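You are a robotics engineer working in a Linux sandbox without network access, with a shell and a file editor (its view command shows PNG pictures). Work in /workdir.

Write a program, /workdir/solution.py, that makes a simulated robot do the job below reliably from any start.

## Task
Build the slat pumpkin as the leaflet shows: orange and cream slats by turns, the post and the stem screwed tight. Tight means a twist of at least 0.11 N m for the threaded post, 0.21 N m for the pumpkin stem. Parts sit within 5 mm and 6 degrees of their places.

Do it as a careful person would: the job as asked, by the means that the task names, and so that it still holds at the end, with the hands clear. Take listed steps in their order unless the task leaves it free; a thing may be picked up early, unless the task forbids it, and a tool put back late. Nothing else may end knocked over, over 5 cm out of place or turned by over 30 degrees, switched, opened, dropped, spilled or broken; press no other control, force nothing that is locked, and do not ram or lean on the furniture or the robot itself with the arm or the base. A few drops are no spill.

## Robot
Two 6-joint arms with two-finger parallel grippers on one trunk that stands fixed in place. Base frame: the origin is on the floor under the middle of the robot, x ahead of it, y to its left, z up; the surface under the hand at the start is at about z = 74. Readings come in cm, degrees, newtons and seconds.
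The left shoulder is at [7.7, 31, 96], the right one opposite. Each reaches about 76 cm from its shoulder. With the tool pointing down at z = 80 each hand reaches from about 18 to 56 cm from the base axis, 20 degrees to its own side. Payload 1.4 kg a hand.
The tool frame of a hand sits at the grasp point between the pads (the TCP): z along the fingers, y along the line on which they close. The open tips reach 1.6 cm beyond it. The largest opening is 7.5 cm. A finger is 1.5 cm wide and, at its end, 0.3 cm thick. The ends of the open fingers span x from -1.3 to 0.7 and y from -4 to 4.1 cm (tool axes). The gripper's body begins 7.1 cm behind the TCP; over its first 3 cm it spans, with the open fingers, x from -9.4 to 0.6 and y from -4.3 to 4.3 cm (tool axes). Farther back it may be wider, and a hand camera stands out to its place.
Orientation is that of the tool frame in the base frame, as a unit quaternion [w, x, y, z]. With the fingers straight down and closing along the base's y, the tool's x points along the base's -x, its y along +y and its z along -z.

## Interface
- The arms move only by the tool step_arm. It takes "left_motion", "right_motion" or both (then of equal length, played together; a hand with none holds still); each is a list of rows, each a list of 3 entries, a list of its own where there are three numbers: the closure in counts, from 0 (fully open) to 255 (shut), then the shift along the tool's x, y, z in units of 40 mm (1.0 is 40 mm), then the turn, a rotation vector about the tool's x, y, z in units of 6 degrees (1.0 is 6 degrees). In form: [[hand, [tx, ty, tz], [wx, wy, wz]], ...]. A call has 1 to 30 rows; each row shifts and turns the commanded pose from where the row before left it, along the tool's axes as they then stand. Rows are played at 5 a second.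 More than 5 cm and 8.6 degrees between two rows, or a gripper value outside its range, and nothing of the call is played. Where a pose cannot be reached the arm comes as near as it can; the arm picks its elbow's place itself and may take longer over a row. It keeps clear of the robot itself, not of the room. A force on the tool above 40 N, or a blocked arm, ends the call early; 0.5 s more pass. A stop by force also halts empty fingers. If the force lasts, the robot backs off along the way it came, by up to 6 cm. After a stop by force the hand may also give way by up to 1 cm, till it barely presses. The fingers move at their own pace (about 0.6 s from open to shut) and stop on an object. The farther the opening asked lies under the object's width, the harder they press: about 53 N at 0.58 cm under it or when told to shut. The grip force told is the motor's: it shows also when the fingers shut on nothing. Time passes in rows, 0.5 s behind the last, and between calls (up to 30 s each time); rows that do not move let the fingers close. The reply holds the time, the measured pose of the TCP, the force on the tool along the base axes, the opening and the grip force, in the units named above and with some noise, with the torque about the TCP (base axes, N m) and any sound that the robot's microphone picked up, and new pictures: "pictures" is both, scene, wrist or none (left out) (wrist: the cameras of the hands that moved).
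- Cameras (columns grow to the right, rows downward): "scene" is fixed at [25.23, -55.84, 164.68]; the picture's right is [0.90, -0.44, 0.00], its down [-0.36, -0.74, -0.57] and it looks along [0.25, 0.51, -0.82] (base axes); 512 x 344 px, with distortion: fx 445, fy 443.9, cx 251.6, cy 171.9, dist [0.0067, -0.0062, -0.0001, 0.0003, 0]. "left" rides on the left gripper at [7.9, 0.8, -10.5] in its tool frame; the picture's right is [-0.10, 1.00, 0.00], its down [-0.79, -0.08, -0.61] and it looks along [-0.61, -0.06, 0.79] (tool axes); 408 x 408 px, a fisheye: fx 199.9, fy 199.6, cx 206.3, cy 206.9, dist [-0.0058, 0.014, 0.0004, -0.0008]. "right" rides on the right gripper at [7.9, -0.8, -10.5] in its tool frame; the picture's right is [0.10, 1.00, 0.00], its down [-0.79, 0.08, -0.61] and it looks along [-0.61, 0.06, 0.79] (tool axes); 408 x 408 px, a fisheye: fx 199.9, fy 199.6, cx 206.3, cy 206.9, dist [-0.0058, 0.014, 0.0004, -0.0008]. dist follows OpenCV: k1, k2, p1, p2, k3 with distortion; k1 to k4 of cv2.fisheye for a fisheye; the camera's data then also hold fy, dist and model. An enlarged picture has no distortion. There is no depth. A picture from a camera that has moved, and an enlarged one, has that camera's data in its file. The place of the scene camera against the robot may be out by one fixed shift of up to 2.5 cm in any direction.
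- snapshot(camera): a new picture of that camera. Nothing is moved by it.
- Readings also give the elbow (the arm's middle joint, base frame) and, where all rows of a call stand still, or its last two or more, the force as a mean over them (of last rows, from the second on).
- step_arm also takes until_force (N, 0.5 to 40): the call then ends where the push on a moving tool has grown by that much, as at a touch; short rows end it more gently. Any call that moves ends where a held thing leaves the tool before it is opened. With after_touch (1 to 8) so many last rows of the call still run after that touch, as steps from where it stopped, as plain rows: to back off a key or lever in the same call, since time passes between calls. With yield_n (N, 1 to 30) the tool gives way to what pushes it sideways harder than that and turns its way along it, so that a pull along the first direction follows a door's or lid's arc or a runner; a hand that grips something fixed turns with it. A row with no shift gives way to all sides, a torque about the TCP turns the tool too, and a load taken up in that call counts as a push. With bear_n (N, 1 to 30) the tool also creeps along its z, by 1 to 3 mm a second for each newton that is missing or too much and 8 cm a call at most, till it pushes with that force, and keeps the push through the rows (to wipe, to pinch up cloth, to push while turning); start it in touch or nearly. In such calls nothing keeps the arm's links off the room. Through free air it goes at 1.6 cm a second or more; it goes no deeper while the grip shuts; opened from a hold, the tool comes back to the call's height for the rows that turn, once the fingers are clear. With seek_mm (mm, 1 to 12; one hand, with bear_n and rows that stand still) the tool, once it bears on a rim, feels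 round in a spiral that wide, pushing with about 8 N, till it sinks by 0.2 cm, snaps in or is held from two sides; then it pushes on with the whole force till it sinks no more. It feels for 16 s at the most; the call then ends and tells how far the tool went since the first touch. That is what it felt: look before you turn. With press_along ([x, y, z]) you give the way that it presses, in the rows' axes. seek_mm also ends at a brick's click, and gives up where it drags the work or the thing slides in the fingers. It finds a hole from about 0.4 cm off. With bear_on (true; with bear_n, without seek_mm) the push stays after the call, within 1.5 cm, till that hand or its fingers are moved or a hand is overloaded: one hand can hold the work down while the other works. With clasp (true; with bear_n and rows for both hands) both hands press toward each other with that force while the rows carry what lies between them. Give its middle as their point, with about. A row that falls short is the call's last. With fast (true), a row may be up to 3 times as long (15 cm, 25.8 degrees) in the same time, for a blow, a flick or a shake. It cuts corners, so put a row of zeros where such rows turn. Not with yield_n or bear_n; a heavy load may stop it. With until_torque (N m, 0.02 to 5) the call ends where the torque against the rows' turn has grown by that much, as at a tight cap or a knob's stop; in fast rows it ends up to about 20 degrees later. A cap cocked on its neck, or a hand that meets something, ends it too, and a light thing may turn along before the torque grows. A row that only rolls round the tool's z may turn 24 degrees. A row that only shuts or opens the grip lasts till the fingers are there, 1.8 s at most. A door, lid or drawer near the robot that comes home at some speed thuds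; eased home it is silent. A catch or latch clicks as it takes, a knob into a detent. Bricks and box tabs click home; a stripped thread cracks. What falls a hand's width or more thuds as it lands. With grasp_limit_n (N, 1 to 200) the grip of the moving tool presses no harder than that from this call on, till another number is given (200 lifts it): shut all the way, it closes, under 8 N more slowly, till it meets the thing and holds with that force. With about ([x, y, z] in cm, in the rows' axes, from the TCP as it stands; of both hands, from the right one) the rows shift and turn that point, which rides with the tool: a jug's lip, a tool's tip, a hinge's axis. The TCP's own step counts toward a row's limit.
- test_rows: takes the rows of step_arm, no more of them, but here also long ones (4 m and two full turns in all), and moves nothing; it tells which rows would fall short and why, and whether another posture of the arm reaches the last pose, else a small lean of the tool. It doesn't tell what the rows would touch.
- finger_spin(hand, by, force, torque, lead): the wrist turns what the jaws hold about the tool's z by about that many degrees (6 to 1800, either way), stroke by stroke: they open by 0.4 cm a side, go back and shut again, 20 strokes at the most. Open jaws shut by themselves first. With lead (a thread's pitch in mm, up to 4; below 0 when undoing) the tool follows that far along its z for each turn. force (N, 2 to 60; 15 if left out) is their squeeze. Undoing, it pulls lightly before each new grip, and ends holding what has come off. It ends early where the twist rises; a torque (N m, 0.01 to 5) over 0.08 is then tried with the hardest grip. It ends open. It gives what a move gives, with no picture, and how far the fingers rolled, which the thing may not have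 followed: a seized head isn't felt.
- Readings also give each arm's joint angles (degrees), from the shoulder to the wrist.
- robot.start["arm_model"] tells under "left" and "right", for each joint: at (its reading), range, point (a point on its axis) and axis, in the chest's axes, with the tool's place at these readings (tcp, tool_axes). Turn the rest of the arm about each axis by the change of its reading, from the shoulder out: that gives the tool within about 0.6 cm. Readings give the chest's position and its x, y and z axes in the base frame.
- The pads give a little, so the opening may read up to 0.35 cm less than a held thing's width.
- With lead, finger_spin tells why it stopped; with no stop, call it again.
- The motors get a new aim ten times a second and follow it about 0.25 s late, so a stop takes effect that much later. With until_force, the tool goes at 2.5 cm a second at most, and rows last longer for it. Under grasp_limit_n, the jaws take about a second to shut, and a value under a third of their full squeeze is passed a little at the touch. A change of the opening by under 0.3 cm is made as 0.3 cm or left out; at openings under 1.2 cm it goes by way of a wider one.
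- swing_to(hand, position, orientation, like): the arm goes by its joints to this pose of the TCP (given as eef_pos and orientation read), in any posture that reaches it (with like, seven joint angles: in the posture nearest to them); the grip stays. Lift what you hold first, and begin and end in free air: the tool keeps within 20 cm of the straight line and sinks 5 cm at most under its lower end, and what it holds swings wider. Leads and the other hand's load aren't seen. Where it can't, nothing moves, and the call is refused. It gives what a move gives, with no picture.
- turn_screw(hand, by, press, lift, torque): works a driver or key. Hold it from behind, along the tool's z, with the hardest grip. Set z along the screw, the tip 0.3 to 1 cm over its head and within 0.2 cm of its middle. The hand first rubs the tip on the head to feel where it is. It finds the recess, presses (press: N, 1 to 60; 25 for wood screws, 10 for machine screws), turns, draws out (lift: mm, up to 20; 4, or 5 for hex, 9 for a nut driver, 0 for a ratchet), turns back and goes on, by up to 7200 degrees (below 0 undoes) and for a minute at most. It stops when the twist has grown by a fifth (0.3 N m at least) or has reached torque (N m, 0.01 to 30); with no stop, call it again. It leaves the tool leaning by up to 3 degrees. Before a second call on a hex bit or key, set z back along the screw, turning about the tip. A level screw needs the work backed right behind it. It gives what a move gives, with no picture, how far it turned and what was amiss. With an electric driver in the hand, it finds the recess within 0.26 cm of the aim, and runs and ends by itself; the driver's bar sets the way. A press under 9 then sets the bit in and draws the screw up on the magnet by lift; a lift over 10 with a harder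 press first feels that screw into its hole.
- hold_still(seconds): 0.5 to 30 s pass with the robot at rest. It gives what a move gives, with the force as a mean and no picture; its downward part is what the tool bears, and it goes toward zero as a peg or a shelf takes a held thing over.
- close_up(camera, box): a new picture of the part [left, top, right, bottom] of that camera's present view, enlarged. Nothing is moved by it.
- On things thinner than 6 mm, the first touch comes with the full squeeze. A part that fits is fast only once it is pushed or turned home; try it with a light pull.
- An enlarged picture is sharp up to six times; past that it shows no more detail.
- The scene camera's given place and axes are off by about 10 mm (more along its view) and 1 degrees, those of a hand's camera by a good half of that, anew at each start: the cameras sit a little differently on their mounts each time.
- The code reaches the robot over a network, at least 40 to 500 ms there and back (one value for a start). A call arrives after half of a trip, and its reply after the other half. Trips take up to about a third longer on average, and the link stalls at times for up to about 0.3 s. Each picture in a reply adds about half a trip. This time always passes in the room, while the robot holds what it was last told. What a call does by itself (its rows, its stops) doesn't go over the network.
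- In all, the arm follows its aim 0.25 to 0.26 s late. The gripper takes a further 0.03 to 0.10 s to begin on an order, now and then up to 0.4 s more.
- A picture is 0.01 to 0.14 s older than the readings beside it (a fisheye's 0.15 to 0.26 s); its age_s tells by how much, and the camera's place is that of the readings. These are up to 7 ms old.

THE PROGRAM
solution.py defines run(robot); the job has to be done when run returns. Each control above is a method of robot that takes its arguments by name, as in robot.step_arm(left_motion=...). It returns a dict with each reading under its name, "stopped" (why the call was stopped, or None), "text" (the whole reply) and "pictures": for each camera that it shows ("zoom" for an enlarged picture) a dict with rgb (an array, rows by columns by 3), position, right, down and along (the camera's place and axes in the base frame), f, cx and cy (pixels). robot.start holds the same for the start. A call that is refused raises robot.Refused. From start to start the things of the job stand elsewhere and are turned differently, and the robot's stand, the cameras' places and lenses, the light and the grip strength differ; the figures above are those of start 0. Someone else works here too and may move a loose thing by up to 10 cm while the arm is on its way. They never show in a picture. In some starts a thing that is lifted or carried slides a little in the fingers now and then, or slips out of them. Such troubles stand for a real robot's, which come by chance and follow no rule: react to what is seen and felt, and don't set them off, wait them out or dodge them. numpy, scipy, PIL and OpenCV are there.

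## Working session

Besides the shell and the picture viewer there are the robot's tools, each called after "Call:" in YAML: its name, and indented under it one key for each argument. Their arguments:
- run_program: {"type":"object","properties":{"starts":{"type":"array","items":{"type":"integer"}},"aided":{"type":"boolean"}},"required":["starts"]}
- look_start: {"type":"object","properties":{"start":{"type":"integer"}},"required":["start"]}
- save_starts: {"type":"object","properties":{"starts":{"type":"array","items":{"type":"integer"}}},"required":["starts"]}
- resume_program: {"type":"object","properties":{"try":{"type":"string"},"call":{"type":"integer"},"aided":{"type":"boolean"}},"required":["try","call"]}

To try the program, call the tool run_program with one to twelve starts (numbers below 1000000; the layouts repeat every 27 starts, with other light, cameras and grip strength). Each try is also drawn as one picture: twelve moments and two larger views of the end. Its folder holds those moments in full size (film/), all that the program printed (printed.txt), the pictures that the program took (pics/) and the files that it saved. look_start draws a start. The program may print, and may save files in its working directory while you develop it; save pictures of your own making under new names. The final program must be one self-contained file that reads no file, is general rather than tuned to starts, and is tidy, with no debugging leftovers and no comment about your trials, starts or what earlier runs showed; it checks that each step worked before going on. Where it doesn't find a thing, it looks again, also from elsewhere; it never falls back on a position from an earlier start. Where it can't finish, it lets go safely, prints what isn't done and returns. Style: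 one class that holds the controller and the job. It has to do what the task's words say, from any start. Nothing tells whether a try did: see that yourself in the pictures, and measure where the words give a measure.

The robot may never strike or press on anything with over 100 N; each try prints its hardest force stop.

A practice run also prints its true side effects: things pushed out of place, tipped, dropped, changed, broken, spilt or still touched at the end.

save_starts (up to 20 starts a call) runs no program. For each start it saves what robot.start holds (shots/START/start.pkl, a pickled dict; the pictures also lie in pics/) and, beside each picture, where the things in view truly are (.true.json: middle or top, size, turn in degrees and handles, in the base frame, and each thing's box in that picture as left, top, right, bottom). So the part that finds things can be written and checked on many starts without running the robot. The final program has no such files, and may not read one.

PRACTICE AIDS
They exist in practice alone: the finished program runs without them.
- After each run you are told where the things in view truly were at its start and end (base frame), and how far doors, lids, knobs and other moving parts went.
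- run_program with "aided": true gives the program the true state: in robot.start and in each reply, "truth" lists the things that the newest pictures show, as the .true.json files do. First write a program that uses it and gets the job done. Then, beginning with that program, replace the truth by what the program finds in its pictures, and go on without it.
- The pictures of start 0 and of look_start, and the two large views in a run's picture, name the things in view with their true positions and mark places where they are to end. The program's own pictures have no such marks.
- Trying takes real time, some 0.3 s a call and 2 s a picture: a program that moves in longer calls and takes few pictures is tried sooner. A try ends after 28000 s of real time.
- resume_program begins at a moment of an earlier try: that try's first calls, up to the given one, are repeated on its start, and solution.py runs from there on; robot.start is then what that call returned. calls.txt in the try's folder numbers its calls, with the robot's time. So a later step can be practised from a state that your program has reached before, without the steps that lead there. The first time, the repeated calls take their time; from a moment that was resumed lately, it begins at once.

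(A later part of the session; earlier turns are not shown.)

```bash
cd /workdir/dev; cat b_core.py
```

```text
class PumpkinBuilder:
    """The controller of both arms, and the job."""

    def __init__(self, robot):
        self.robot = robot
        self.reading = robot.start
        self.left, self.right = self.make_arm('left', 1), self.make_arm('right', -1)
        self.disc = None        # the disc's pose, at the middle of its top
        self.disc_stays = []    # x, y and yaw of each place where the disc has been seen at rest
        self.sightings = []
        self.busy = None        # the arm that is not parked
        self.post_set = self.cap_set = False
        self.load = None        # the edges of what the busy hand holds, in the tool's frame
        self.racked = []        # the slats that wait in the racks
        self.filled = {}        # the colour of the slat in each filled slot

    # ---- The arms ----

    def make_arm(self, name, side):
        start = self.robot.start
        model, chest = start['arm_model'][name], np.array(start['chest position'], float)
        axes = np.array(model['axis'], float)[JOINTS]
        rest_pose = frame(chest + model['tcp'], Rotation.from_matrix(np.array(model['tool_axes']).T).as_matrix())
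        lens = make_view(start['pictures'][name])
        mount = frame(np.array(CAMERA_PLACE) * [1, side, 1], rest_pose[:3, :3].T @ lens.pose[:3, :3])
        arm = SimpleNamespace(
            name=name, side=side, rest=np.array(model['at'], float)[JOINTS], rest_pose=rest_pose,
            axes=axes / np.linalg.norm(axes, axis=1, keepdims=True), points=chest + np.array(model['point'])[JOINTS],
            limits=np.array(model['range'], float)[JOINTS].T, lens=lens, drawn_mount=mount, mount=mount,
            offsets=np.zeros(6), foot=np.zeros(3), errors=np.zeros(15), finger_sights=[], way=np.zeros(6), closure=0)
        arm.motors = arm.rest.copy()
        arm.aim = arm.rest.copy()
        arm.ahead = angles_for(arm, tool_pose([37, 30 * side, 88], 0, 0), [0, 25, 85, 55, 90, 0])
        return arm

    def call(self, control, **arguments):
        reply = getattr(self.robot, control)(**arguments)
        if 'left_eef_pos' in reply:
            self.reading = reply
            for arm in (self.left, self.right):
                arm.motors = self.read_motors(arm)
        return reply

    def read_motors(self, arm):
        """The motor angles, refined by the finer reading of the tool's pose."""
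        angles = np.array(self.reading[arm.name + '_joint angles'], float)[JOINTS]
        w, x, y, z = self.reading[arm.name + '_orientation']
        read = frame(self.reading[arm.name + '_eef_pos'], Rotation.from_quat([x, y, z, w]).as_matrix())
        pose, jacobian = tool_at(arm, angles, True)
        weights = np.array([1, 1, 1, 0.2, 0.2, 0.2]) / 0.015
        system = np.vstack([jacobian * weights[:, None], np.eye(6) / 0.04])
        return angles + np.linalg.lstsq(system, np.r_[gap(pose, read) * weights, np.zeros(6)], rcond=None)[0]

    def width(self, arm):
        return self.reading[arm.name + '_width']

    def bent(self, arm):
        """The links' angles but for the joints' constant offsets."""
        return arm.motors + droop(arm, arm.motors) - SLACK * arm.way

    def hand(self, arm):
        """Where the tool truly is."""
        return shifted(tool_at(arm, self.bent(arm) + arm.offsets), arm.foot)

    def motors_for(self, arm, pose, margin=1.5):
        """The motor angles that truly bring the tool to this pose, or None."""
        swing = heading(pose[:3, 3] - arm.points[0])
        roll = wrap(heading(pose[:3, :3] @ [-1, 0, 1]) - swing)
        links = angles_for(arm, shifted(pose, -arm.foot), [-arm.side * swing, 25, 85, 55, 90, arm.side * roll])
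        if links is None:
            return None
        motors = links - droop(arm, links) - arm.offsets
        inside = (motors > arm.limits[0] + margin).all() and (motors < arm.limits[1] - margin).all()
        return motors if inside and motors[2] > 12 * margin else None

    def within_reach(self, arm, pose, pivot=None, margin=2.0):
        """The pose itself or, leaning away from the shoulder about the pivot, the nearest one in reach."""
        pivot = pose[:3, 3] if pivot is None else pivot
        axis = np.cross(outward(heading(pose[:3, 3] - arm.points[0])), UP)
        for lean in range(0, 61, 2):
            leaning = turned(pose, axis * lean, pivot)
            if self.motors_for(arm, leaning, margin) is not None:
                return leaning
        raise RuntimeError(f'the {arm.name} arm does not reach {np.round(pose[:3, 3], 1)}')

    def drawn_in(self, arm, pose):
        """The pose itself or the nearest one in reach on the way to the shoulder."""
        for distance in range(25):
            nearer = shifted(pose, -distance * outward(self.facing(arm, pose[:3, 3])))
            if self.motors_for(arm, nearer, 2.5) is not None:
                return nearer
        return self.within_reach(arm, pose)

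    def least_pitch(self, arm, pose_at, pitches):
        """The first of these pitches for which the arm reaches with ease; for a steep one, barely."""
        for pitch in pitches:
            if self.motors_for(arm, pose_at(pitch), 3.5 if pitch < 42 else 2.2) is not None:
                return pitch
        return None

    def play(self, arm, aims, rest=0, **options):
        """Sends the arm's aim through these motor angles, a row for each."""
        poses = [tool_at(arm, aim) for aim in [arm.aim] + list(aims)]
        rows = []
        for here, there in zip(poses, poses[1:]):
            step = inverse(here) @ there
            rows.append([arm.closure, (step[:3, 3] / 4).tolist(), (turn_vector(step) / 6).tolist()])
        rows += [[arm.closure, [0, 0, 0], [0, 0, 0]]] * rest
        for first in range(0, len(rows), 30):
            before = arm.motors
            reply = self.call('step_arm', **{arm.name + '_motion': rows[first:first + 30]}, **options)
            if reply['stopped'] or 'out of reach' in reply['text']:
                moved = np.abs(arm.motors - before) > 0.15
                arm.way = np.where(moved, np.sign(arm.motors - before), arm.way)
                arm.aim = arm.motors.copy()
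                return reply
        if len(aims):
            arm.aim = np.array(aims[-1])
        return reply

    def follow(self, arm, goals, pace=2.5, rest=1, lead=0.0, **options):
        """Takes the motors through these angles, aiming ahead of each by its friction and by lead."""
        aims, here, last_aim = [], arm.motors, arm.aim
        for goal in goals:
            change = gap(tool_at(arm, here), tool_at(arm, goal))
            count = int(np.ceil(max(length(change[:3]) / pace, length(change[3:]) / 6.0,
                                    np.abs(goal - here).max() / 7.0, 1e-3)))
            moving = np.abs(goal - here) > 0.04
            arm.way = np.where(moving, np.sign(goal - here), arm.way)
            for k in range(1, count + 1):
                aim = here + (goal - here) * k / count + arm.way * FRICTION + lead
                change = gap(tool_at(arm, last_aim), tool_at(arm, aim))
                parts = int(np.ceil(max(length(change[:3]) / 4.5, length(change[3:]) / 8.0, 1e-3)))
                aims += [last_aim + (aim - last_aim) * n / parts for n in range(1, parts + 1)]
                last_aim = aim
            here = goal
        return self.play(arm, aims, rest, **options)

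    def need_motors(self, arm, pose):
        motors = self.motors_for(arm, pose)
        if motors is None:
            raise RuntimeError(f'the {arm.name} arm does not reach {np.round(pose[:3, 3], 1)}')
        return motors

    def swing(self, arm, *poses, **options):
        """Goes through these poses by the joints."""
        return self.follow(arm, [self.need_motors(arm, pose) for pose in poses], **options)

    def glide(self, arm, *poses, pace=1.5, start=None, **options):
        """Goes through these poses on straight lines, leaning where the arm's reach asks for it."""
        here, path = self.hand(arm) if start is None else start, []
        for pose in poses:
            change = gap(here, pose)
            count = int(np.ceil(max(length(change[:3]) / pace, length(change[3:]) / 5.5, 1e-3)))
            for k in range(1, count + 1):
                part = change * k / count
                path.append(self.within_reach(arm, frame(here[:3, 3] + part[:3], turn(part[3:]) @ here[:3, :3])))
            here = pose
        return self.swing(arm, *path, pace=1.2 * pace, **options)

    def land(self, arm, high, low, pace=0.3):
        """Goes by way of one pose to another, making up for what the tool was off at the first."""
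        self.glide(arm, high, pace=1.0)
        self.reckon_aim(arm, 1.0)
        self.glide(arm, low, pace=pace)

    @staticmethod
    def reckon_aim(arm, share):
        """After a move through free air, corrects the aim on record by how far the motors trail it."""
        arm.aim = arm.aim + share * (arm.motors + arm.way * FRICTION - arm.aim)

    def peck(self, arm, pose, rise, sink):
        """Lifts the tool over this pose and lowers it straight down past it."""
        top = shifted(pose, rise * UP)
        self.glide(arm, top, pace=0.7, rest=0)
        self.glide(arm, shifted(pose, -sink * UP), start=top, pace=0.3)

    def lift(self, arm, height, pace=1.2):
        self.glide(arm, shifted(self.hand(arm), height * UP), pace=pace, rest=0)

    def travel(self, arm, pose):
        """Goes to this pose over all that stands on the table; the other hand gets out of the way first."""
        if self.busy not in (None, arm):
            self.park(self.busy)
        self.busy = arm
        here, pose = self.hand(arm), self.drawn_in(arm, pose)
        high = HIGH if self.load is None else max(HIGH, CLEAR + self.hang(here))
        start, end = (self.drawn_in(arm, shifted(low, max(0, high - low[2, 3]) * UP)) for low in (here, pose))
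        if here[2, 3] < high - 1.5:
            self.glide(arm, start, pace=2.5, rest=0)
        if pose[2, 3] < high - 1.5:
            self.swing(arm, end, pace=3.5, rest=0)
            self.glide(arm, pose, start=end, pace=2.5, rest=2)
        else:
            self.swing(arm, pose, pace=3.5, rest=2)
        self.reckon_aim(arm, 0.5)

    def hang(self, hand):
        """How far the load hangs below the TCP."""
        return -(self.load[:, 0] @ hand[2, :3]).min()

    def park(self, arm):
        self.travel(arm, self.park_pose(arm))
        self.busy = None

    def push_lead(self, arm, point, force):
        """How far the aim has to lead the motors for this point of the tool to push with this force."""
        pose, jacobian = tool_at(arm, arm.motors, True)
        motion = np.degrees(jacobian[:3]).T + np.cross(jacobian[3:].T, pose[:3, :3] @ point)
        return motion @ force / 100 / STIFFNESS

    def ease(self, arm, aim, rows=3, **options):
        """Brings the aim evenly to these motor angles."""
        return self.play(arm, [arm.aim + (aim - arm.aim) * (k + 1) / rows for k in range(rows)], rest=1, **options)

    def set_fingers(self, arm, width):
        """Opens to this width, or shuts (0). Gives the width reached."""
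        arm.closure = closure_for(width)
        self.play(arm, [], rest=1)
        self.play(arm, [], rest=2)
        return self.width(arm)

    # ---- The cameras and their calibration ----

    def camera(self, arm):
        return self.hand(arm) @ arm.mount

    def close_up(self, arm, points, border=10):
        """An enlarged picture, from this hand, of the part that shows these points."""
        arm.lens.pose = self.camera(arm)
        pixels = project(arm.lens, points)
        size = np.array(arm.lens.rgb.shape[1::-1])
        low = np.clip(pixels.min(0) - border, 0, size - 40)
        high = np.clip(pixels.max(0) + border, low + 40, size)
        reply = self.call('close_up', camera=arm.name, box=[int(v) for v in (*low, *high)])
        view = make_view(reply['pictures']['zoom'], self.camera(arm))
        hand, half = self.hand(arm), self.width(arm) / 2
        for side in (1, -1):
            cover(view, carry(hand, [[x, side * (half + y), z] for x, y, z in FINGER_HULL]))
        cover(view, carry(hand, [[x, y, -6.5] for x in (-9, 1) for y in (-5, 5)]))
        return view

    def sight_fingers(self, arm):
        """Notes where the open fingers' ends show in the hand's camera."""
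        view = make_view(self.call('close_up', camera=arm.name, box=[136, 160, 276, 300])['pictures']['zoom'])
        ends = finger_ends(view)
        if ends is None:
            return False
        flat = (ends - view.centre) / view.focal
        sight = self.width(arm), flat
        if np.abs(self.finger_misses(arm.drawn_mount, *sight)).max() > 1.8:
            return False
        arm.finger_sights.append(sight)
        return True

    @staticmethod
    def finger_misses(mount, width, flat):
        x, beyond, z = FINGER_END
        local = carry(inverse(mount), [[x, side * (width / 2 + beyond), z] for side in (-1, 1)])
        return ((local[:, :2] / local[:, 2:] - flat) * local[:, 2:]).ravel()

    def sight_disc(self, arm, doubt=2.5):
        """Measures the disc's pose by its slots, as this hand's camera sees it. None if it is not there."""
        middle = self.disc[:3, 3]
        view = self.close_up(arm, circle(middle, 5.5 + doubt), 4)
        score, pose = find_slots(view, middle, doubt + 1.0)
        if score < 0.2:
            return None
        pose, share, doubts = fit_outline(view, slot_edges(range(10)), pose, [3, 3, 3, 8, 8, 8],
                                          (0.45, 0.3, 0.2, 0.12, 0.12), dark=True)
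        if share < 0.45:
            return None
        self.sightings.append(SimpleNamespace(
            arm=arm, angles=self.bent(arm), seen=inverse(view.pose) @ pose, stay=len(self.disc_stays) - 1,
            noise=np.hypot(0.4 * doubts, [0.05, 0.05, 0.08, 0.13, 0.13, 0.08])))
        return pose

    def disc_moved(self, pose):
        """Begins a new stay of the disc, at about this pose."""
        self.disc = pose
        self.disc_stays.append(np.r_[pose[:2, 3], heading(pose[:3, 0])])

    @staticmethod
    def apply_errors(arm, errors):
        """The tool's reading is nearly true straight ahead; the arm's foot makes up for the offsets there."""
        arm.errors, arm.offsets, arm.mount = errors, errors[:6], nudged(arm.drawn_mount, errors[6:12])
        arm.foot = errors[12:] + tool_at(arm, arm.ahead)[:3, 3] - tool_at(arm, arm.ahead + arm.offsets)[:3, 3]

    @staticmethod
    def sighted_pose(sighting):
        arm = sighting.arm
        return shifted(tool_at(arm, sighting.angles + arm.offsets), arm.foot) @ arm.mount @ sighting.seen

    def calibrate(self):
        """Fits joint offsets, camera mounts and the disc's places to all that has been sighted."""
        arms = (self.left, self.right)
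        usual = np.tile([0.6, 0.8, 1.0, 3.0, 1.5, 2.5, 0.5, 0.5, 0.9, 0.7, 0.7, 0.7, 0.3, 0.3, 0.2], 2)
        stays = np.array(self.disc_stays).reshape(-1, 3)
        for index, sighting in {s.stay: s for s in self.sightings}.items():
            stays[index, 2] += wrap(heading(self.sighted_pose(sighting)[:3, 0]) - stays[index, 2], 36)

        def misses(values):
            parts = [values[:30] / usual, (values[30:] - stays.ravel()) / 30]
            for arm, errors in zip(arms, values[:30].reshape(2, 15)):
                self.apply_errors(arm, errors)
                parts += [self.finger_misses(arm.mount, *sight) / 0.015 for sight in arm.finger_sights]
            for sighting in self.sightings:
                x, y, yaw = values[30 + 3 * sighting.stay:][:3]
                seen = self.sighted_pose(sighting)
                parts.append(np.r_[seen[:3, 3] - [x, y, DISC_TOP], np.degrees(seen[:2, 2]),
                                   wrap(heading(seen[:3, 0]) - yaw, 36)] / sighting.noise)
            return np.concatenate(parts)

        values = np.r_[self.left.errors, self.right.errors, stays.ravel()]
        weights = np.ones(len(misses(values)))
        for _ in range(3):
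            values = least_squares(lambda v: misses(v) * weights, values, method='lm', max_nfev=4 * len(values)).x
            weights = (1 + (misses(values) / 3) ** 2) ** -0.5
        self.disc_stays = list(values[30:].reshape(-1, 3))
        if self.disc_stays:
            x, y, yaw = self.disc_stays[-1]
            self.disc = upright([x, y, DISC_TOP], yaw)
        return misses(values)

    # ---- Places for the hands ----

    def park_pose(self, arm):
        return tool_pose([26, 38 * arm.side, 99], 0, 15)

    def viewing_pose(self, arm, place, yaw, pitch, height, dip=22.0):
        """A pose at this height from which the camera sees the place clear of the fingers."""
        pose = tool_pose([0, 0, height], yaw, pitch)
        eye = carry(pose, CAMERA_PLACE)
        slope = np.tan(np.radians(pitch + 37.6 - dip))
        spot = eye + (eye[2] - place[2]) * slope * outward(yaw)
        return shifted(pose, (place - spot) * [1, 1, 0])

    def facing(self, arm, place):
        return heading(place - arm.points[0])
```

```bash
cd /workdir/dev; cat c_disc.py d_parts.py
```

```text
    # ---- Step 1: the disc ----

    def ready_hands(self):
        """Parks both hands, after a look at their fingers against the bare table."""
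        for arm in (self.left, self.right):
            for x, y, yaw in ((25, 25, -50), (28, 22, -20), (26, 18, -70)):
                self.travel(arm, tool_pose([x, y * arm.side, 88], yaw * arm.side, 0))
                if self.sight_fingers(arm):
                    break
        self.calibrate()

    def find_disc(self):
        """Searches the table for the disc and measures its place. Gives the hand that is nearer to it."""
        for x, y, yaw in ((49, -1, 0), (49, 1, 0), (36, 10, 0), (36, -10, 0), (60, 8, -20), (60, -8, 20)):
            arm, middle = self.left if y > 0 else self.right, np.array([x, y, DISC_TOP])
            self.travel(arm, self.viewing_pose(arm, middle, yaw, 15, 103))
            score, pose = find_slots(self.close_up(arm, circle(middle, 21), 0), middle, 15, step=0.16)
            if score < 0.15 or pose[0, 3] > TABLE_END - DISC_RADIUS:
                continue
            self.disc_moved(pose)
            arm = self.left if pose[1, 3] > 0 else self.right
            for pitch, height, doubt in ((25, 99, 6), (30, 90, 3)):
                place = self.disc[:3, 3]
                self.travel(arm, self.viewing_pose(arm, place, self.facing(arm, place), pitch, height))
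                if self.sight_disc(arm, doubt) is None:
                    break
                self.calibrate()
            else:
                return arm
        raise RuntimeError('the disc was not found')

    def drag_disc(self, arm):
        """Takes the disc by its stud and slides it to the work spot. Gives whether it got hold of it."""
        stud, yaw = self.disc[:3, 3] + 0.2 * UP, self.facing(arm, self.disc[:3, 3])

        def grip(pitch, up=0.0):
            end = stud + 0.25 * outward(yaw) + up * UP
            return tool_pose(end - tool_pose([0, 0, 0], yaw, pitch)[:3, :3] @ FINGER_END * 1, yaw, pitch)

        pitch = self.least_pitch(arm, lambda pitch: grip(pitch, 4), range(16, 56, 2))
        if pitch is None:
            raise RuntimeError('the disc is out of reach')
        arm.closure = closure_for(3.2)
        self.glide(arm, grip(pitch, 5), rest=0)
        self.land(arm, grip(pitch, 2), grip(pitch), pace=0.5)
        gripped = 0.35 < self.set_fingers(arm, 0) < 1.2
        if gripped:
            hand, start = self.hand(arm), self.disc
            goal = upright(WORK_SPOT, heading(start[:3, 0]) + wrap(WORK_YAW - heading(start[:3, 0]), 36))
            straight = np.clip(start[0, 3] - 42, 0, 6)
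            self.glide(arm, shifted(hand, [-straight, 0, 0]), goal @ inverse(start) @ hand, pace=1.0, rest=3)
            self.disc_moved(upright([*(self.hand(arm) @ inverse(hand) @ start)[:2, 3], DISC_TOP], WORK_YAW))
        self.set_fingers(arm, 3.2)
        self.lift(arm, 4)
        arm.closure = closure_for(7.5)
        return gripped

    def sight_disc_all_round(self, arm):
        """Sights the disc from postures like those in which the hand will work. Gives whether it is there."""
        facing = self.facing(arm, WORK_SPOT)
        views = ((-45, 20, 97), (0, 30, 88), (-50, 10, 90), (-100, 12, 93), (10, 5, 87), (60, 15, 89), (100, 12, 92))
        for index, (swerve, pitch, height) in enumerate(views):
            pose = self.viewing_pose(arm, self.disc[:3, 3], facing + swerve * arm.side, pitch, height)
            if index:
                self.swing(arm, self.within_reach(arm, pose), rest=2, pace=3.5)
                self.sight_disc(arm, 2.0)
                continue
            self.travel(arm, pose)
            if self.sight_disc(arm, 6.0) is None:
                return False
            self.calibrate()
        return length(self.disc[:3, 3] - WORK_SPOT) < 2.5

    def place_disc(self):
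        """Slides the disc to the work spot and calibrates both arms on it."""
        self.ready_hands()
        for _ in range(5):
            arm = self.find_disc()
            other = self.left if arm is self.right else self.right
            if self.drag_disc(arm) and self.sight_disc_all_round(arm) and self.sight_disc_all_round(other):
                self.calibrate()
                return
        raise RuntimeError('the disc did not come to the work spot')

    def sight_slots(self, view, doubt, yaw_doubt=9):
        """Measures the disc's pose by its empty slots and its rim. None if it is not near its last place."""
        for slot in self.filled:
            cover(view, carry(self.slot_pose(slot), SLAT_EDGES[:, 0]))
        if self.post_set:
            cover(view, carry(self.disc, POST_EDGES[:, 0]))
        slots = slot_edges([slot for slot in range(10) if slot not in self.filled])
        edges = np.vstack([slots, DISC_EDGES])
        poses = poses_about(self.disc, doubt, doubt, yaw_doubt)
        guess = poses[outline_scores(view, edges, poses, 0.12).argmax()]
        guess = fit_outline(view, edges, guess, [1, 1, 0.2, 0.4, 0.4, 5], (0.25, 0.15))[0]
        pose, share, _ = fit_outline(view, slots, guess, [0.3, 0.3, 0.1, 0.3, 0.3, 1], (0.15, 0.1), dark=True)
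        if share < 0.5:
            return None
        yaw = heading(pose[:3, 0])
        self.disc = upright([*pose[:2, 3], DISC_TOP], yaw if self.filled else WORK_YAW + wrap(yaw - WORK_YAW, 36))
        return pose @ upright([0, 0, 0], heading(self.disc[:3, 0]) - yaw)

    def sight_top(self, view, doubt, yaw_doubt=9):
        """Measures the disc's pose by the top of the pumpkin. None if it is not near its last place."""
        edges = np.vstack([moved_edges(CAP_SEAT, CAP_EDGES), STUD_EDGES[STUD_EDGES[:, 0, 2] > 14.2]] if self.cap_set
                          else [SHOULDER_EDGES, STUD_EDGES])
        poses = poses_about(self.disc, doubt, doubt, yaw_doubt)
        guess = poses[outline_scores(view, edges, poses, 0.12).argmax()]
        pose, share, _ = fit_outline(view, edges, guess, [0.5, 0.5, 0.2, 0.4, 0.4, 3], (0.25, 0.15, 0.1),
                                     pivot=(0, 0, POST_LENGTH))
        if share < 0.4:
            return None
        self.disc = upright([*carry(pose, [0, 0, POST_LENGTH])[:2], DISC_TOP], heading(pose[:3, 0]))
        return pose

    def sight_work(self, view, doubt, yaw_doubt=9):
        """Measures the disc's pose by what shows best at this stage."""
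        pose = (self.sight_top if len(self.filled) == 10 else self.sight_slots)(view, doubt, yaw_doubt)
        if pose is None:
            raise RuntimeError('disc lost')
        return pose

    def work_points(self):
        """Points round what shows the disc's pose best at this stage."""
        if len(self.filled) == 10:
            return circle(self.disc[:3, 3] + 12.5 * UP, 7.5)
        return circle(self.disc[:3, 3], DISC_RADIUS + 1)

    # ---- Fetching the loose parts ----

    def sight_part(self, arm, part, pose, doubt):
        """Measures a standing part near this pose, from where the hand is. None if it is not there."""
        corners = carry(pose, part.shown[::5, 0])
        view = self.close_up(arm, np.vstack([corners + doubt * outward(yaw) for yaw in range(0, 360, 90)]), 4)
        return locate(view, part, pose[:3, 3], doubt)

    def find(self, part, places):
        """Searches the table round these places, and confirms what it finds by a nearer look."""
        for x, y in places:
            arm, middle = self.left if y > 0 else self.right, np.array([x, y, TABLE + part.grip / 2])
            self.travel(arm, self.viewing_pose(arm, middle, self.facing(arm, middle), 25, 103))
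            view = self.close_up(arm, np.vstack([circle(middle + z * UP, 17) for z in (-3, 6)]), 0)
            pose = locate(view, part, middle, 14)
            if pose is not None:
                pose = self.sight_part(arm, part, pose, 2.0)
            if pose is not None:
                return pose
        raise RuntimeError(f'the {part.name} was not found')

    def plan_grip(self, part, pose, steepest):
        """The hand, yaw and pitch that suit a standing part best, or None."""
        place, plans = carry(pose, [0, 0, part.grip + 2]), []
        for arm in (self.left, self.right):
            for swerve in range(-80, 81, 5) if part is CAP else [0]:
                yaw = self.facing(arm, place) + swerve
                askew = abs(wrap(yaw - heading(pose[:3, 0]), 180)) if part is CAP else 0
                pitches = range(16, steepest + 1, 2) if askew <= 26 else []
                pitch = self.least_pitch(arm, lambda pitch: tool_pose(place, yaw, pitch), pitches)
                if pitch is not None:
                    plans.append((pitch + 0.3 * askew + 0.05 * abs(swerve), arm, yaw, pitch))
        return min(plans, key=lambda plan: plan[0])[1:] if plans else None

    def grip_part(self, part, pose, arm, yaw, pitch):
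        """Shuts the fingers on a standing part. Gives its pose in the tool's frame, or None."""
        def grip(up=0.0):
            return tool_pose(carry(pose, [0, 0, part.grip + up]), yaw, pitch)

        arm.closure = closure_for(7.5)
        self.travel(arm, shifted(grip(5.5), -3 * outward(yaw)))
        pose = self.sight_part(arm, part, pose, 2.0)
        if pose is None:
            return None
        arm.closure = closure_for(part.opening)
        self.glide(arm, grip(4.8), pace=1.2, rest=0)
        self.land(arm, grip(2.5), grip(), pace=0.6)
        if abs(self.set_fingers(arm, 0) - part.width) > 0.45:
            self.set_fingers(arm, part.opening)
            self.lift(arm, 5)
            return None
        held = inverse(self.hand(arm)) @ upright(pose[:3, 3], heading(pose[:3, 0]) if part is CAP else yaw)
        return shifted(held, [0, -carry(held, [0, 0, part.grip])[1], 0])

    def pull_cap(self, pose):
        """Draws the cap nearer with two fingertips on its top."""
        arm = self.left if pose[1, 3] > 0 else self.right
        yaw = self.facing(arm, pose[:3, 3])

        def touch(pitch, up):
            end = carry(pose, [0, 0, CAP_HEIGHT + up]) - 0.6 * outward(yaw)
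            return tool_pose(end - tool_pose([0, 0, 0], yaw, pitch)[:3, :3] @ FINGER_END, yaw, pitch)

        pitch = self.least_pitch(arm, lambda pitch: touch(pitch, 2), range(20, 56, 2))
        if pitch is None:
            raise RuntimeError('the cap is out of reach')
        arm.closure = closure_for(2.0)
        self.travel(arm, shifted(touch(pitch, 5), -3 * outward(yaw)))
        pose = self.sight_part(arm, CAP, pose, 2.0)
        if pose is not None:
            self.land(arm, touch(pitch, 1.5), touch(pitch, -0.7))
            self.glide(arm, shifted(touch(pitch, -0.7), -6 * outward(yaw)), start=touch(pitch, -0.7), pace=0.6)
            self.lift(arm, 4)

    def fetch(self, part, places):
        """Finds a part and lifts it. Gives the hand and the part's pose in the tool's frame."""
        for _ in range(7):
            pose = self.find(part, places)
            places = [pose[:2, 3], *places]
            plan = self.plan_grip(part, pose, 40 if part is CAP else 56)
            if plan is None and part is CAP:
                self.pull_cap(pose)
                continue
            if plan is None:
                raise RuntimeError(f'the {part.name} is out of reach')
            arm, held = plan[0], self.grip_part(part, pose, *plan)
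            if held is not None:
                self.lift(arm, 3.5, pace=0.7)
                if self.holds(arm):
                    self.load = moved_edges(held, part.edges)
                    return arm, held
        raise RuntimeError(f'the {part.name} could not be picked up')

    def holds(self, arm):
        return self.width(arm) > 0.25

    def release(self, arm, opening):
        """Stops pushing, then opens the fingers."""
        self.ease(arm, arm.motors, 2)
        self.set_fingers(arm, opening)
        self.load = None

    def sight_held(self, view, arm, part, held):
        """Measures how the part lies in the fingers."""
        hand, pivot = self.hand(arm), carry(held, [0, 0, part.grip])
        marks = np.arange(-0.9, 0.91, 0.15)
        slides = np.array([(x, z, lean) for x in marks for z in marks for lean in range(-9, 10, 3)])
        poses = np.array([hand @ shifted(turned(held, [0, lean, 0], pivot), [x, 0, z]) for x, z, lean in slides])
        guess = poses[(outline_scores(view, part.edges, poses, 0.1) - np.abs(slides) @ [0.02, 0.02, 0.002]).argmax()]
        if part is CAP:
            poses = poses_about(guess, 0.2, 0.2, 12, yaw_step=2)
            guess = poses[outline_scores(view, part.edges, poses, 0.1).argmax()]
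        pose, share, _ = fit_outline(view, part.edges, guess, [0.3, 0.3, 0.3, 2, 2, 4], (0.25, 0.15, 0.1, 0.08),
                                     pivot=(0, 0, part.grip))
        return inverse(hand) @ pose if share > 0.4 else held

    # ---- Steps 2, 5 and 6: the parts that go on a stud ----

    def set_on_stud(self, arm, part, held, yaw):
        """Pecks at the free stud with the held part, turned to this yaw, till it sinks onto it.

        Gives the part's pose in the tool's frame.
        """
        height = (STUD_TIP if self.post_set else LOWER_STUD) - part.mouth
        for _ in range(4):
            self.glide(arm, upright(carry(self.disc, [0, 0, height + part.mouth + 1.8]), yaw) @ inverse(held), rest=2)
            self.reckon_aim(arm, 0.5)
            if not self.holds(arm):
                raise RuntimeError(f'the {part.name} slipped out')
            own = carry(self.hand(arm) @ held, part.edges[::7, 0])
            view = self.close_up(arm, np.vstack([self.work_points(), own[own[:, 2] < own[:, 2].min() + 6]]), 2)
            held = self.sight_held(view, arm, part, held)
            cover(view, carry(self.hand(arm) @ held, part.edges[:, 0]))
            seat = upright(carry(self.sight_work(view, 1.6), [0, 0, height]), yaw)
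            bias = np.zeros(3)
            for distance, way in PECKS:
                offset = distance * outward(way)
                self.peck(arm, shifted(seat, offset + bias) @ inverse(held), 1.3, 0.9)
                miss = carry(self.hand(arm) @ held, [0, 0, 0]) - seat[:3, 3]
                if miss[2] < -0.42 and length(miss[:2]) < 0.7:
                    return held
                bias += 0.8 * (offset - miss) * [1, 1, 0]
            self.lift(arm, 2, pace=0.7)
        raise RuntimeError(f'the {part.name} did not go onto its stud')

    def start_thread(self, arm, part, held):
        """Sets the held part on its stud and turns it on far enough to stand by itself."""
        facing = self.facing(arm, self.disc[:3, 3])
        height = STUD_TIP if self.post_set else LOWER_STUD
        over = upright(carry(self.disc, [0, 0, height + 3]), facing + 55) @ inverse(held)
        if part is POST:
            self.glide(arm, over, pace=2.0, rest=0)
        else:
            self.travel(arm, over)
        held = self.set_on_stud(arm, part, held, facing + 55)
        foot = carry(self.hand(arm) @ held, [0, 0, 0]) - 0.5 * UP
        self.glide(arm, *[upright(foot, facing + yaw) @ inverse(held) for yaw in range(50, -66, -5)])
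        self.release(arm, part.opening)
        self.lift(arm, 5.5)

    def twist(self, arm, height, span, press):
        """Takes the part on the disc's axis at this height and turns it clockwise, pressing it down.

        The disc is kept at the work spot meanwhile. Gives the twists felt on the way, in N m.
        """
        place = carry(self.disc, [0, 0, height])
        start = self.facing(arm, place) + 90
        self.glide(arm, tool_pose(place, start - 90, 0), tool_pose(place, start - 12, 0), rest=0)
        self.land(arm, tool_pose(place, start - 8, 0), tool_pose(place, start, 0))
        self.set_fingers(arm, 0)
        if not self.holds(arm):
            raise RuntimeError('nothing to turn')
        held = inverse(self.hand(arm)) @ upright(place, start)
        pull = (WORK_SPOT - place) * [1, 1, 0]
        pull *= span / 180 / max(1.0, length(pull))
        poses = [upright(place - press * UP + pull * part, start - span * part) @ inverse(held)
                 for part in np.linspace(0, 1, 1 + int(np.ceil(span / 60)))]
        self.glide(arm, poses[0])
        twists = []
        for here, there in zip(poses, poses[1:]):
            self.glide(arm, there, start=here)
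            twists.append(self.reading[arm.name + '_moment'][2])
        self.disc = upright([*carry(self.hand(arm) @ held, [0, 0, 0])[:2], DISC_TOP], heading(self.disc[:3, 0]))
        return twists

    def screw_tight(self, arm, part, height, wanted):
        """Turns the part on, stroke by stroke, till it takes the disc along with this twist."""
        facing = self.facing(arm, self.disc[:3, 3])
        opening, press = part.width + 2.0, 0.6
        arm.closure = closure_for(opening)
        self.glide(arm, tool_pose(carry(self.disc, [0, 0, height + 5.5]), facing - 30, 0), rest=2)
        for stroke in range(18):
            view = self.close_up(arm, self.work_points(), 2)
            if part is STEM:
                cover(view, carry(self.disc, STEM_EDGES[:, 0] + 14.2 * UP))
            self.sight_work(view, 1.2, 90 if part is STEM else 18)
            if stroke == 0:
                self.glide(arm, tool_pose(carry(self.disc, [0, 0, height + 3]), facing - 30, 0),
                           tool_pose(carry(self.disc, [0, 0, height]), facing - 30, 0), pace=0.8, rest=0)
            twists = self.twist(arm, height, 180, press)
            self.release(arm, opening)
            if min(twists[-2:]) > wanted:
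                return
            if twists[-1] > 0.13:
                press = min(press + 1.0, 3.6)
        raise RuntimeError(f'the {part.name} did not get tight')

    def fit_post(self):
        """Step 2: screws the post onto the disc's stud, and turns the disc so that all slots can be reached."""
        self.survey_racks()
        inner = min((slat.pose for slat in self.racked if slat.arm is self.left), key=lambda pose: pose[1, 3])
        arm, held = self.fetch(POST, [(62, inner[1, 3] + 3), (62, inner[1, 3] - 10), (66, inner[1, 3] + 14)])
        hand = self.hand(arm)
        foot = carry(hand @ held, [0, 0, 0])
        lane = inner[1, 3] - 7
        way = [(foot[0], foot[1]), (min(foot[0], inner[0, 3] + 14), lane + 1), (inner[0, 3] - 3, lane - 1)]
        self.glide(arm, *[shifted(hand, [x, y, 81.5] - foot) for x, y in way], rest=0)
        self.start_thread(arm, POST, held)
        self.post_set = True
        self.screw_tight(arm, POST, 12.6, 0.2)
        for _ in range(3):
            self.sight_work(self.close_up(arm, self.work_points(), 2), 1.4, 18)
            askew = heading(self.disc[:3, 0]) - WORK_YAW
            if abs(askew) < 4:
                break
            self.twist(arm, 12.6, askew % 36 + 1.5, 0.6)
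            self.release(arm, POST.width + 2.0)
        self.lift(arm, 6)

    def fit_cap(self):
        """Step 5: sets the leaf cap over the slats' horns, with its leaves in line with two slats."""
        arm, held = self.fetch(CAP, [(62, -22), (62, -3), (56, -36), (62, 16), (46, -20), (46, 2)])
        hand = self.hand(arm)
        yaw = self.facing(arm, self.disc[:3, 3]) + heading((hand @ held)[:3, 0]) - heading(hand[:3, 2] - hand[:3, 0])
        yaw += wrap(heading(self.disc[:3, 0]) - yaw, 36)
        self.travel(arm, upright(carry(self.disc, [0, 0, STUD_TIP + 3]), yaw) @ inverse(held))
        held = self.set_on_stud(arm, CAP, held, yaw)
        yaw += wrap(heading(self.disc[:3, 0]) - yaw, 36)
        foot = carry(self.hand(arm) @ held, [0, 0, 0])
        self.glide(arm, upright([*foot[:2], DISC_TOP + CAP_SEAT[2, 3] - 1.0], yaw) @ inverse(held), pace=0.3)
        self.release(arm, 6.8)
        self.lift(arm, 4.5)
        self.disc, self.cap_set = upright(self.disc[:3, 3], yaw), True
        self.glide(arm, self.viewing_pose(arm, carry(self.disc, [0, 0, 14]), self.facing(arm, foot), 20, 99), rest=2)
        pose = self.sight_work(self.close_up(arm, self.work_points(), 4), 1.4)
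        if pose[2, 3] > DISC_TOP + 0.45:
            raise RuntimeError('the cap does not sit')

    def fit_stem(self):
        """Step 6: screws the stem onto the post."""
        arm, held = self.fetch(STEM, [(61, 9), (62, -8), (62, 26), (46, 8), (62, -26), (46, -12)])
        self.start_thread(arm, STEM, held)
        self.screw_tight(arm, STEM, 14.2 + 3.7, 0.33)
        self.lift(arm, 4.5)
```

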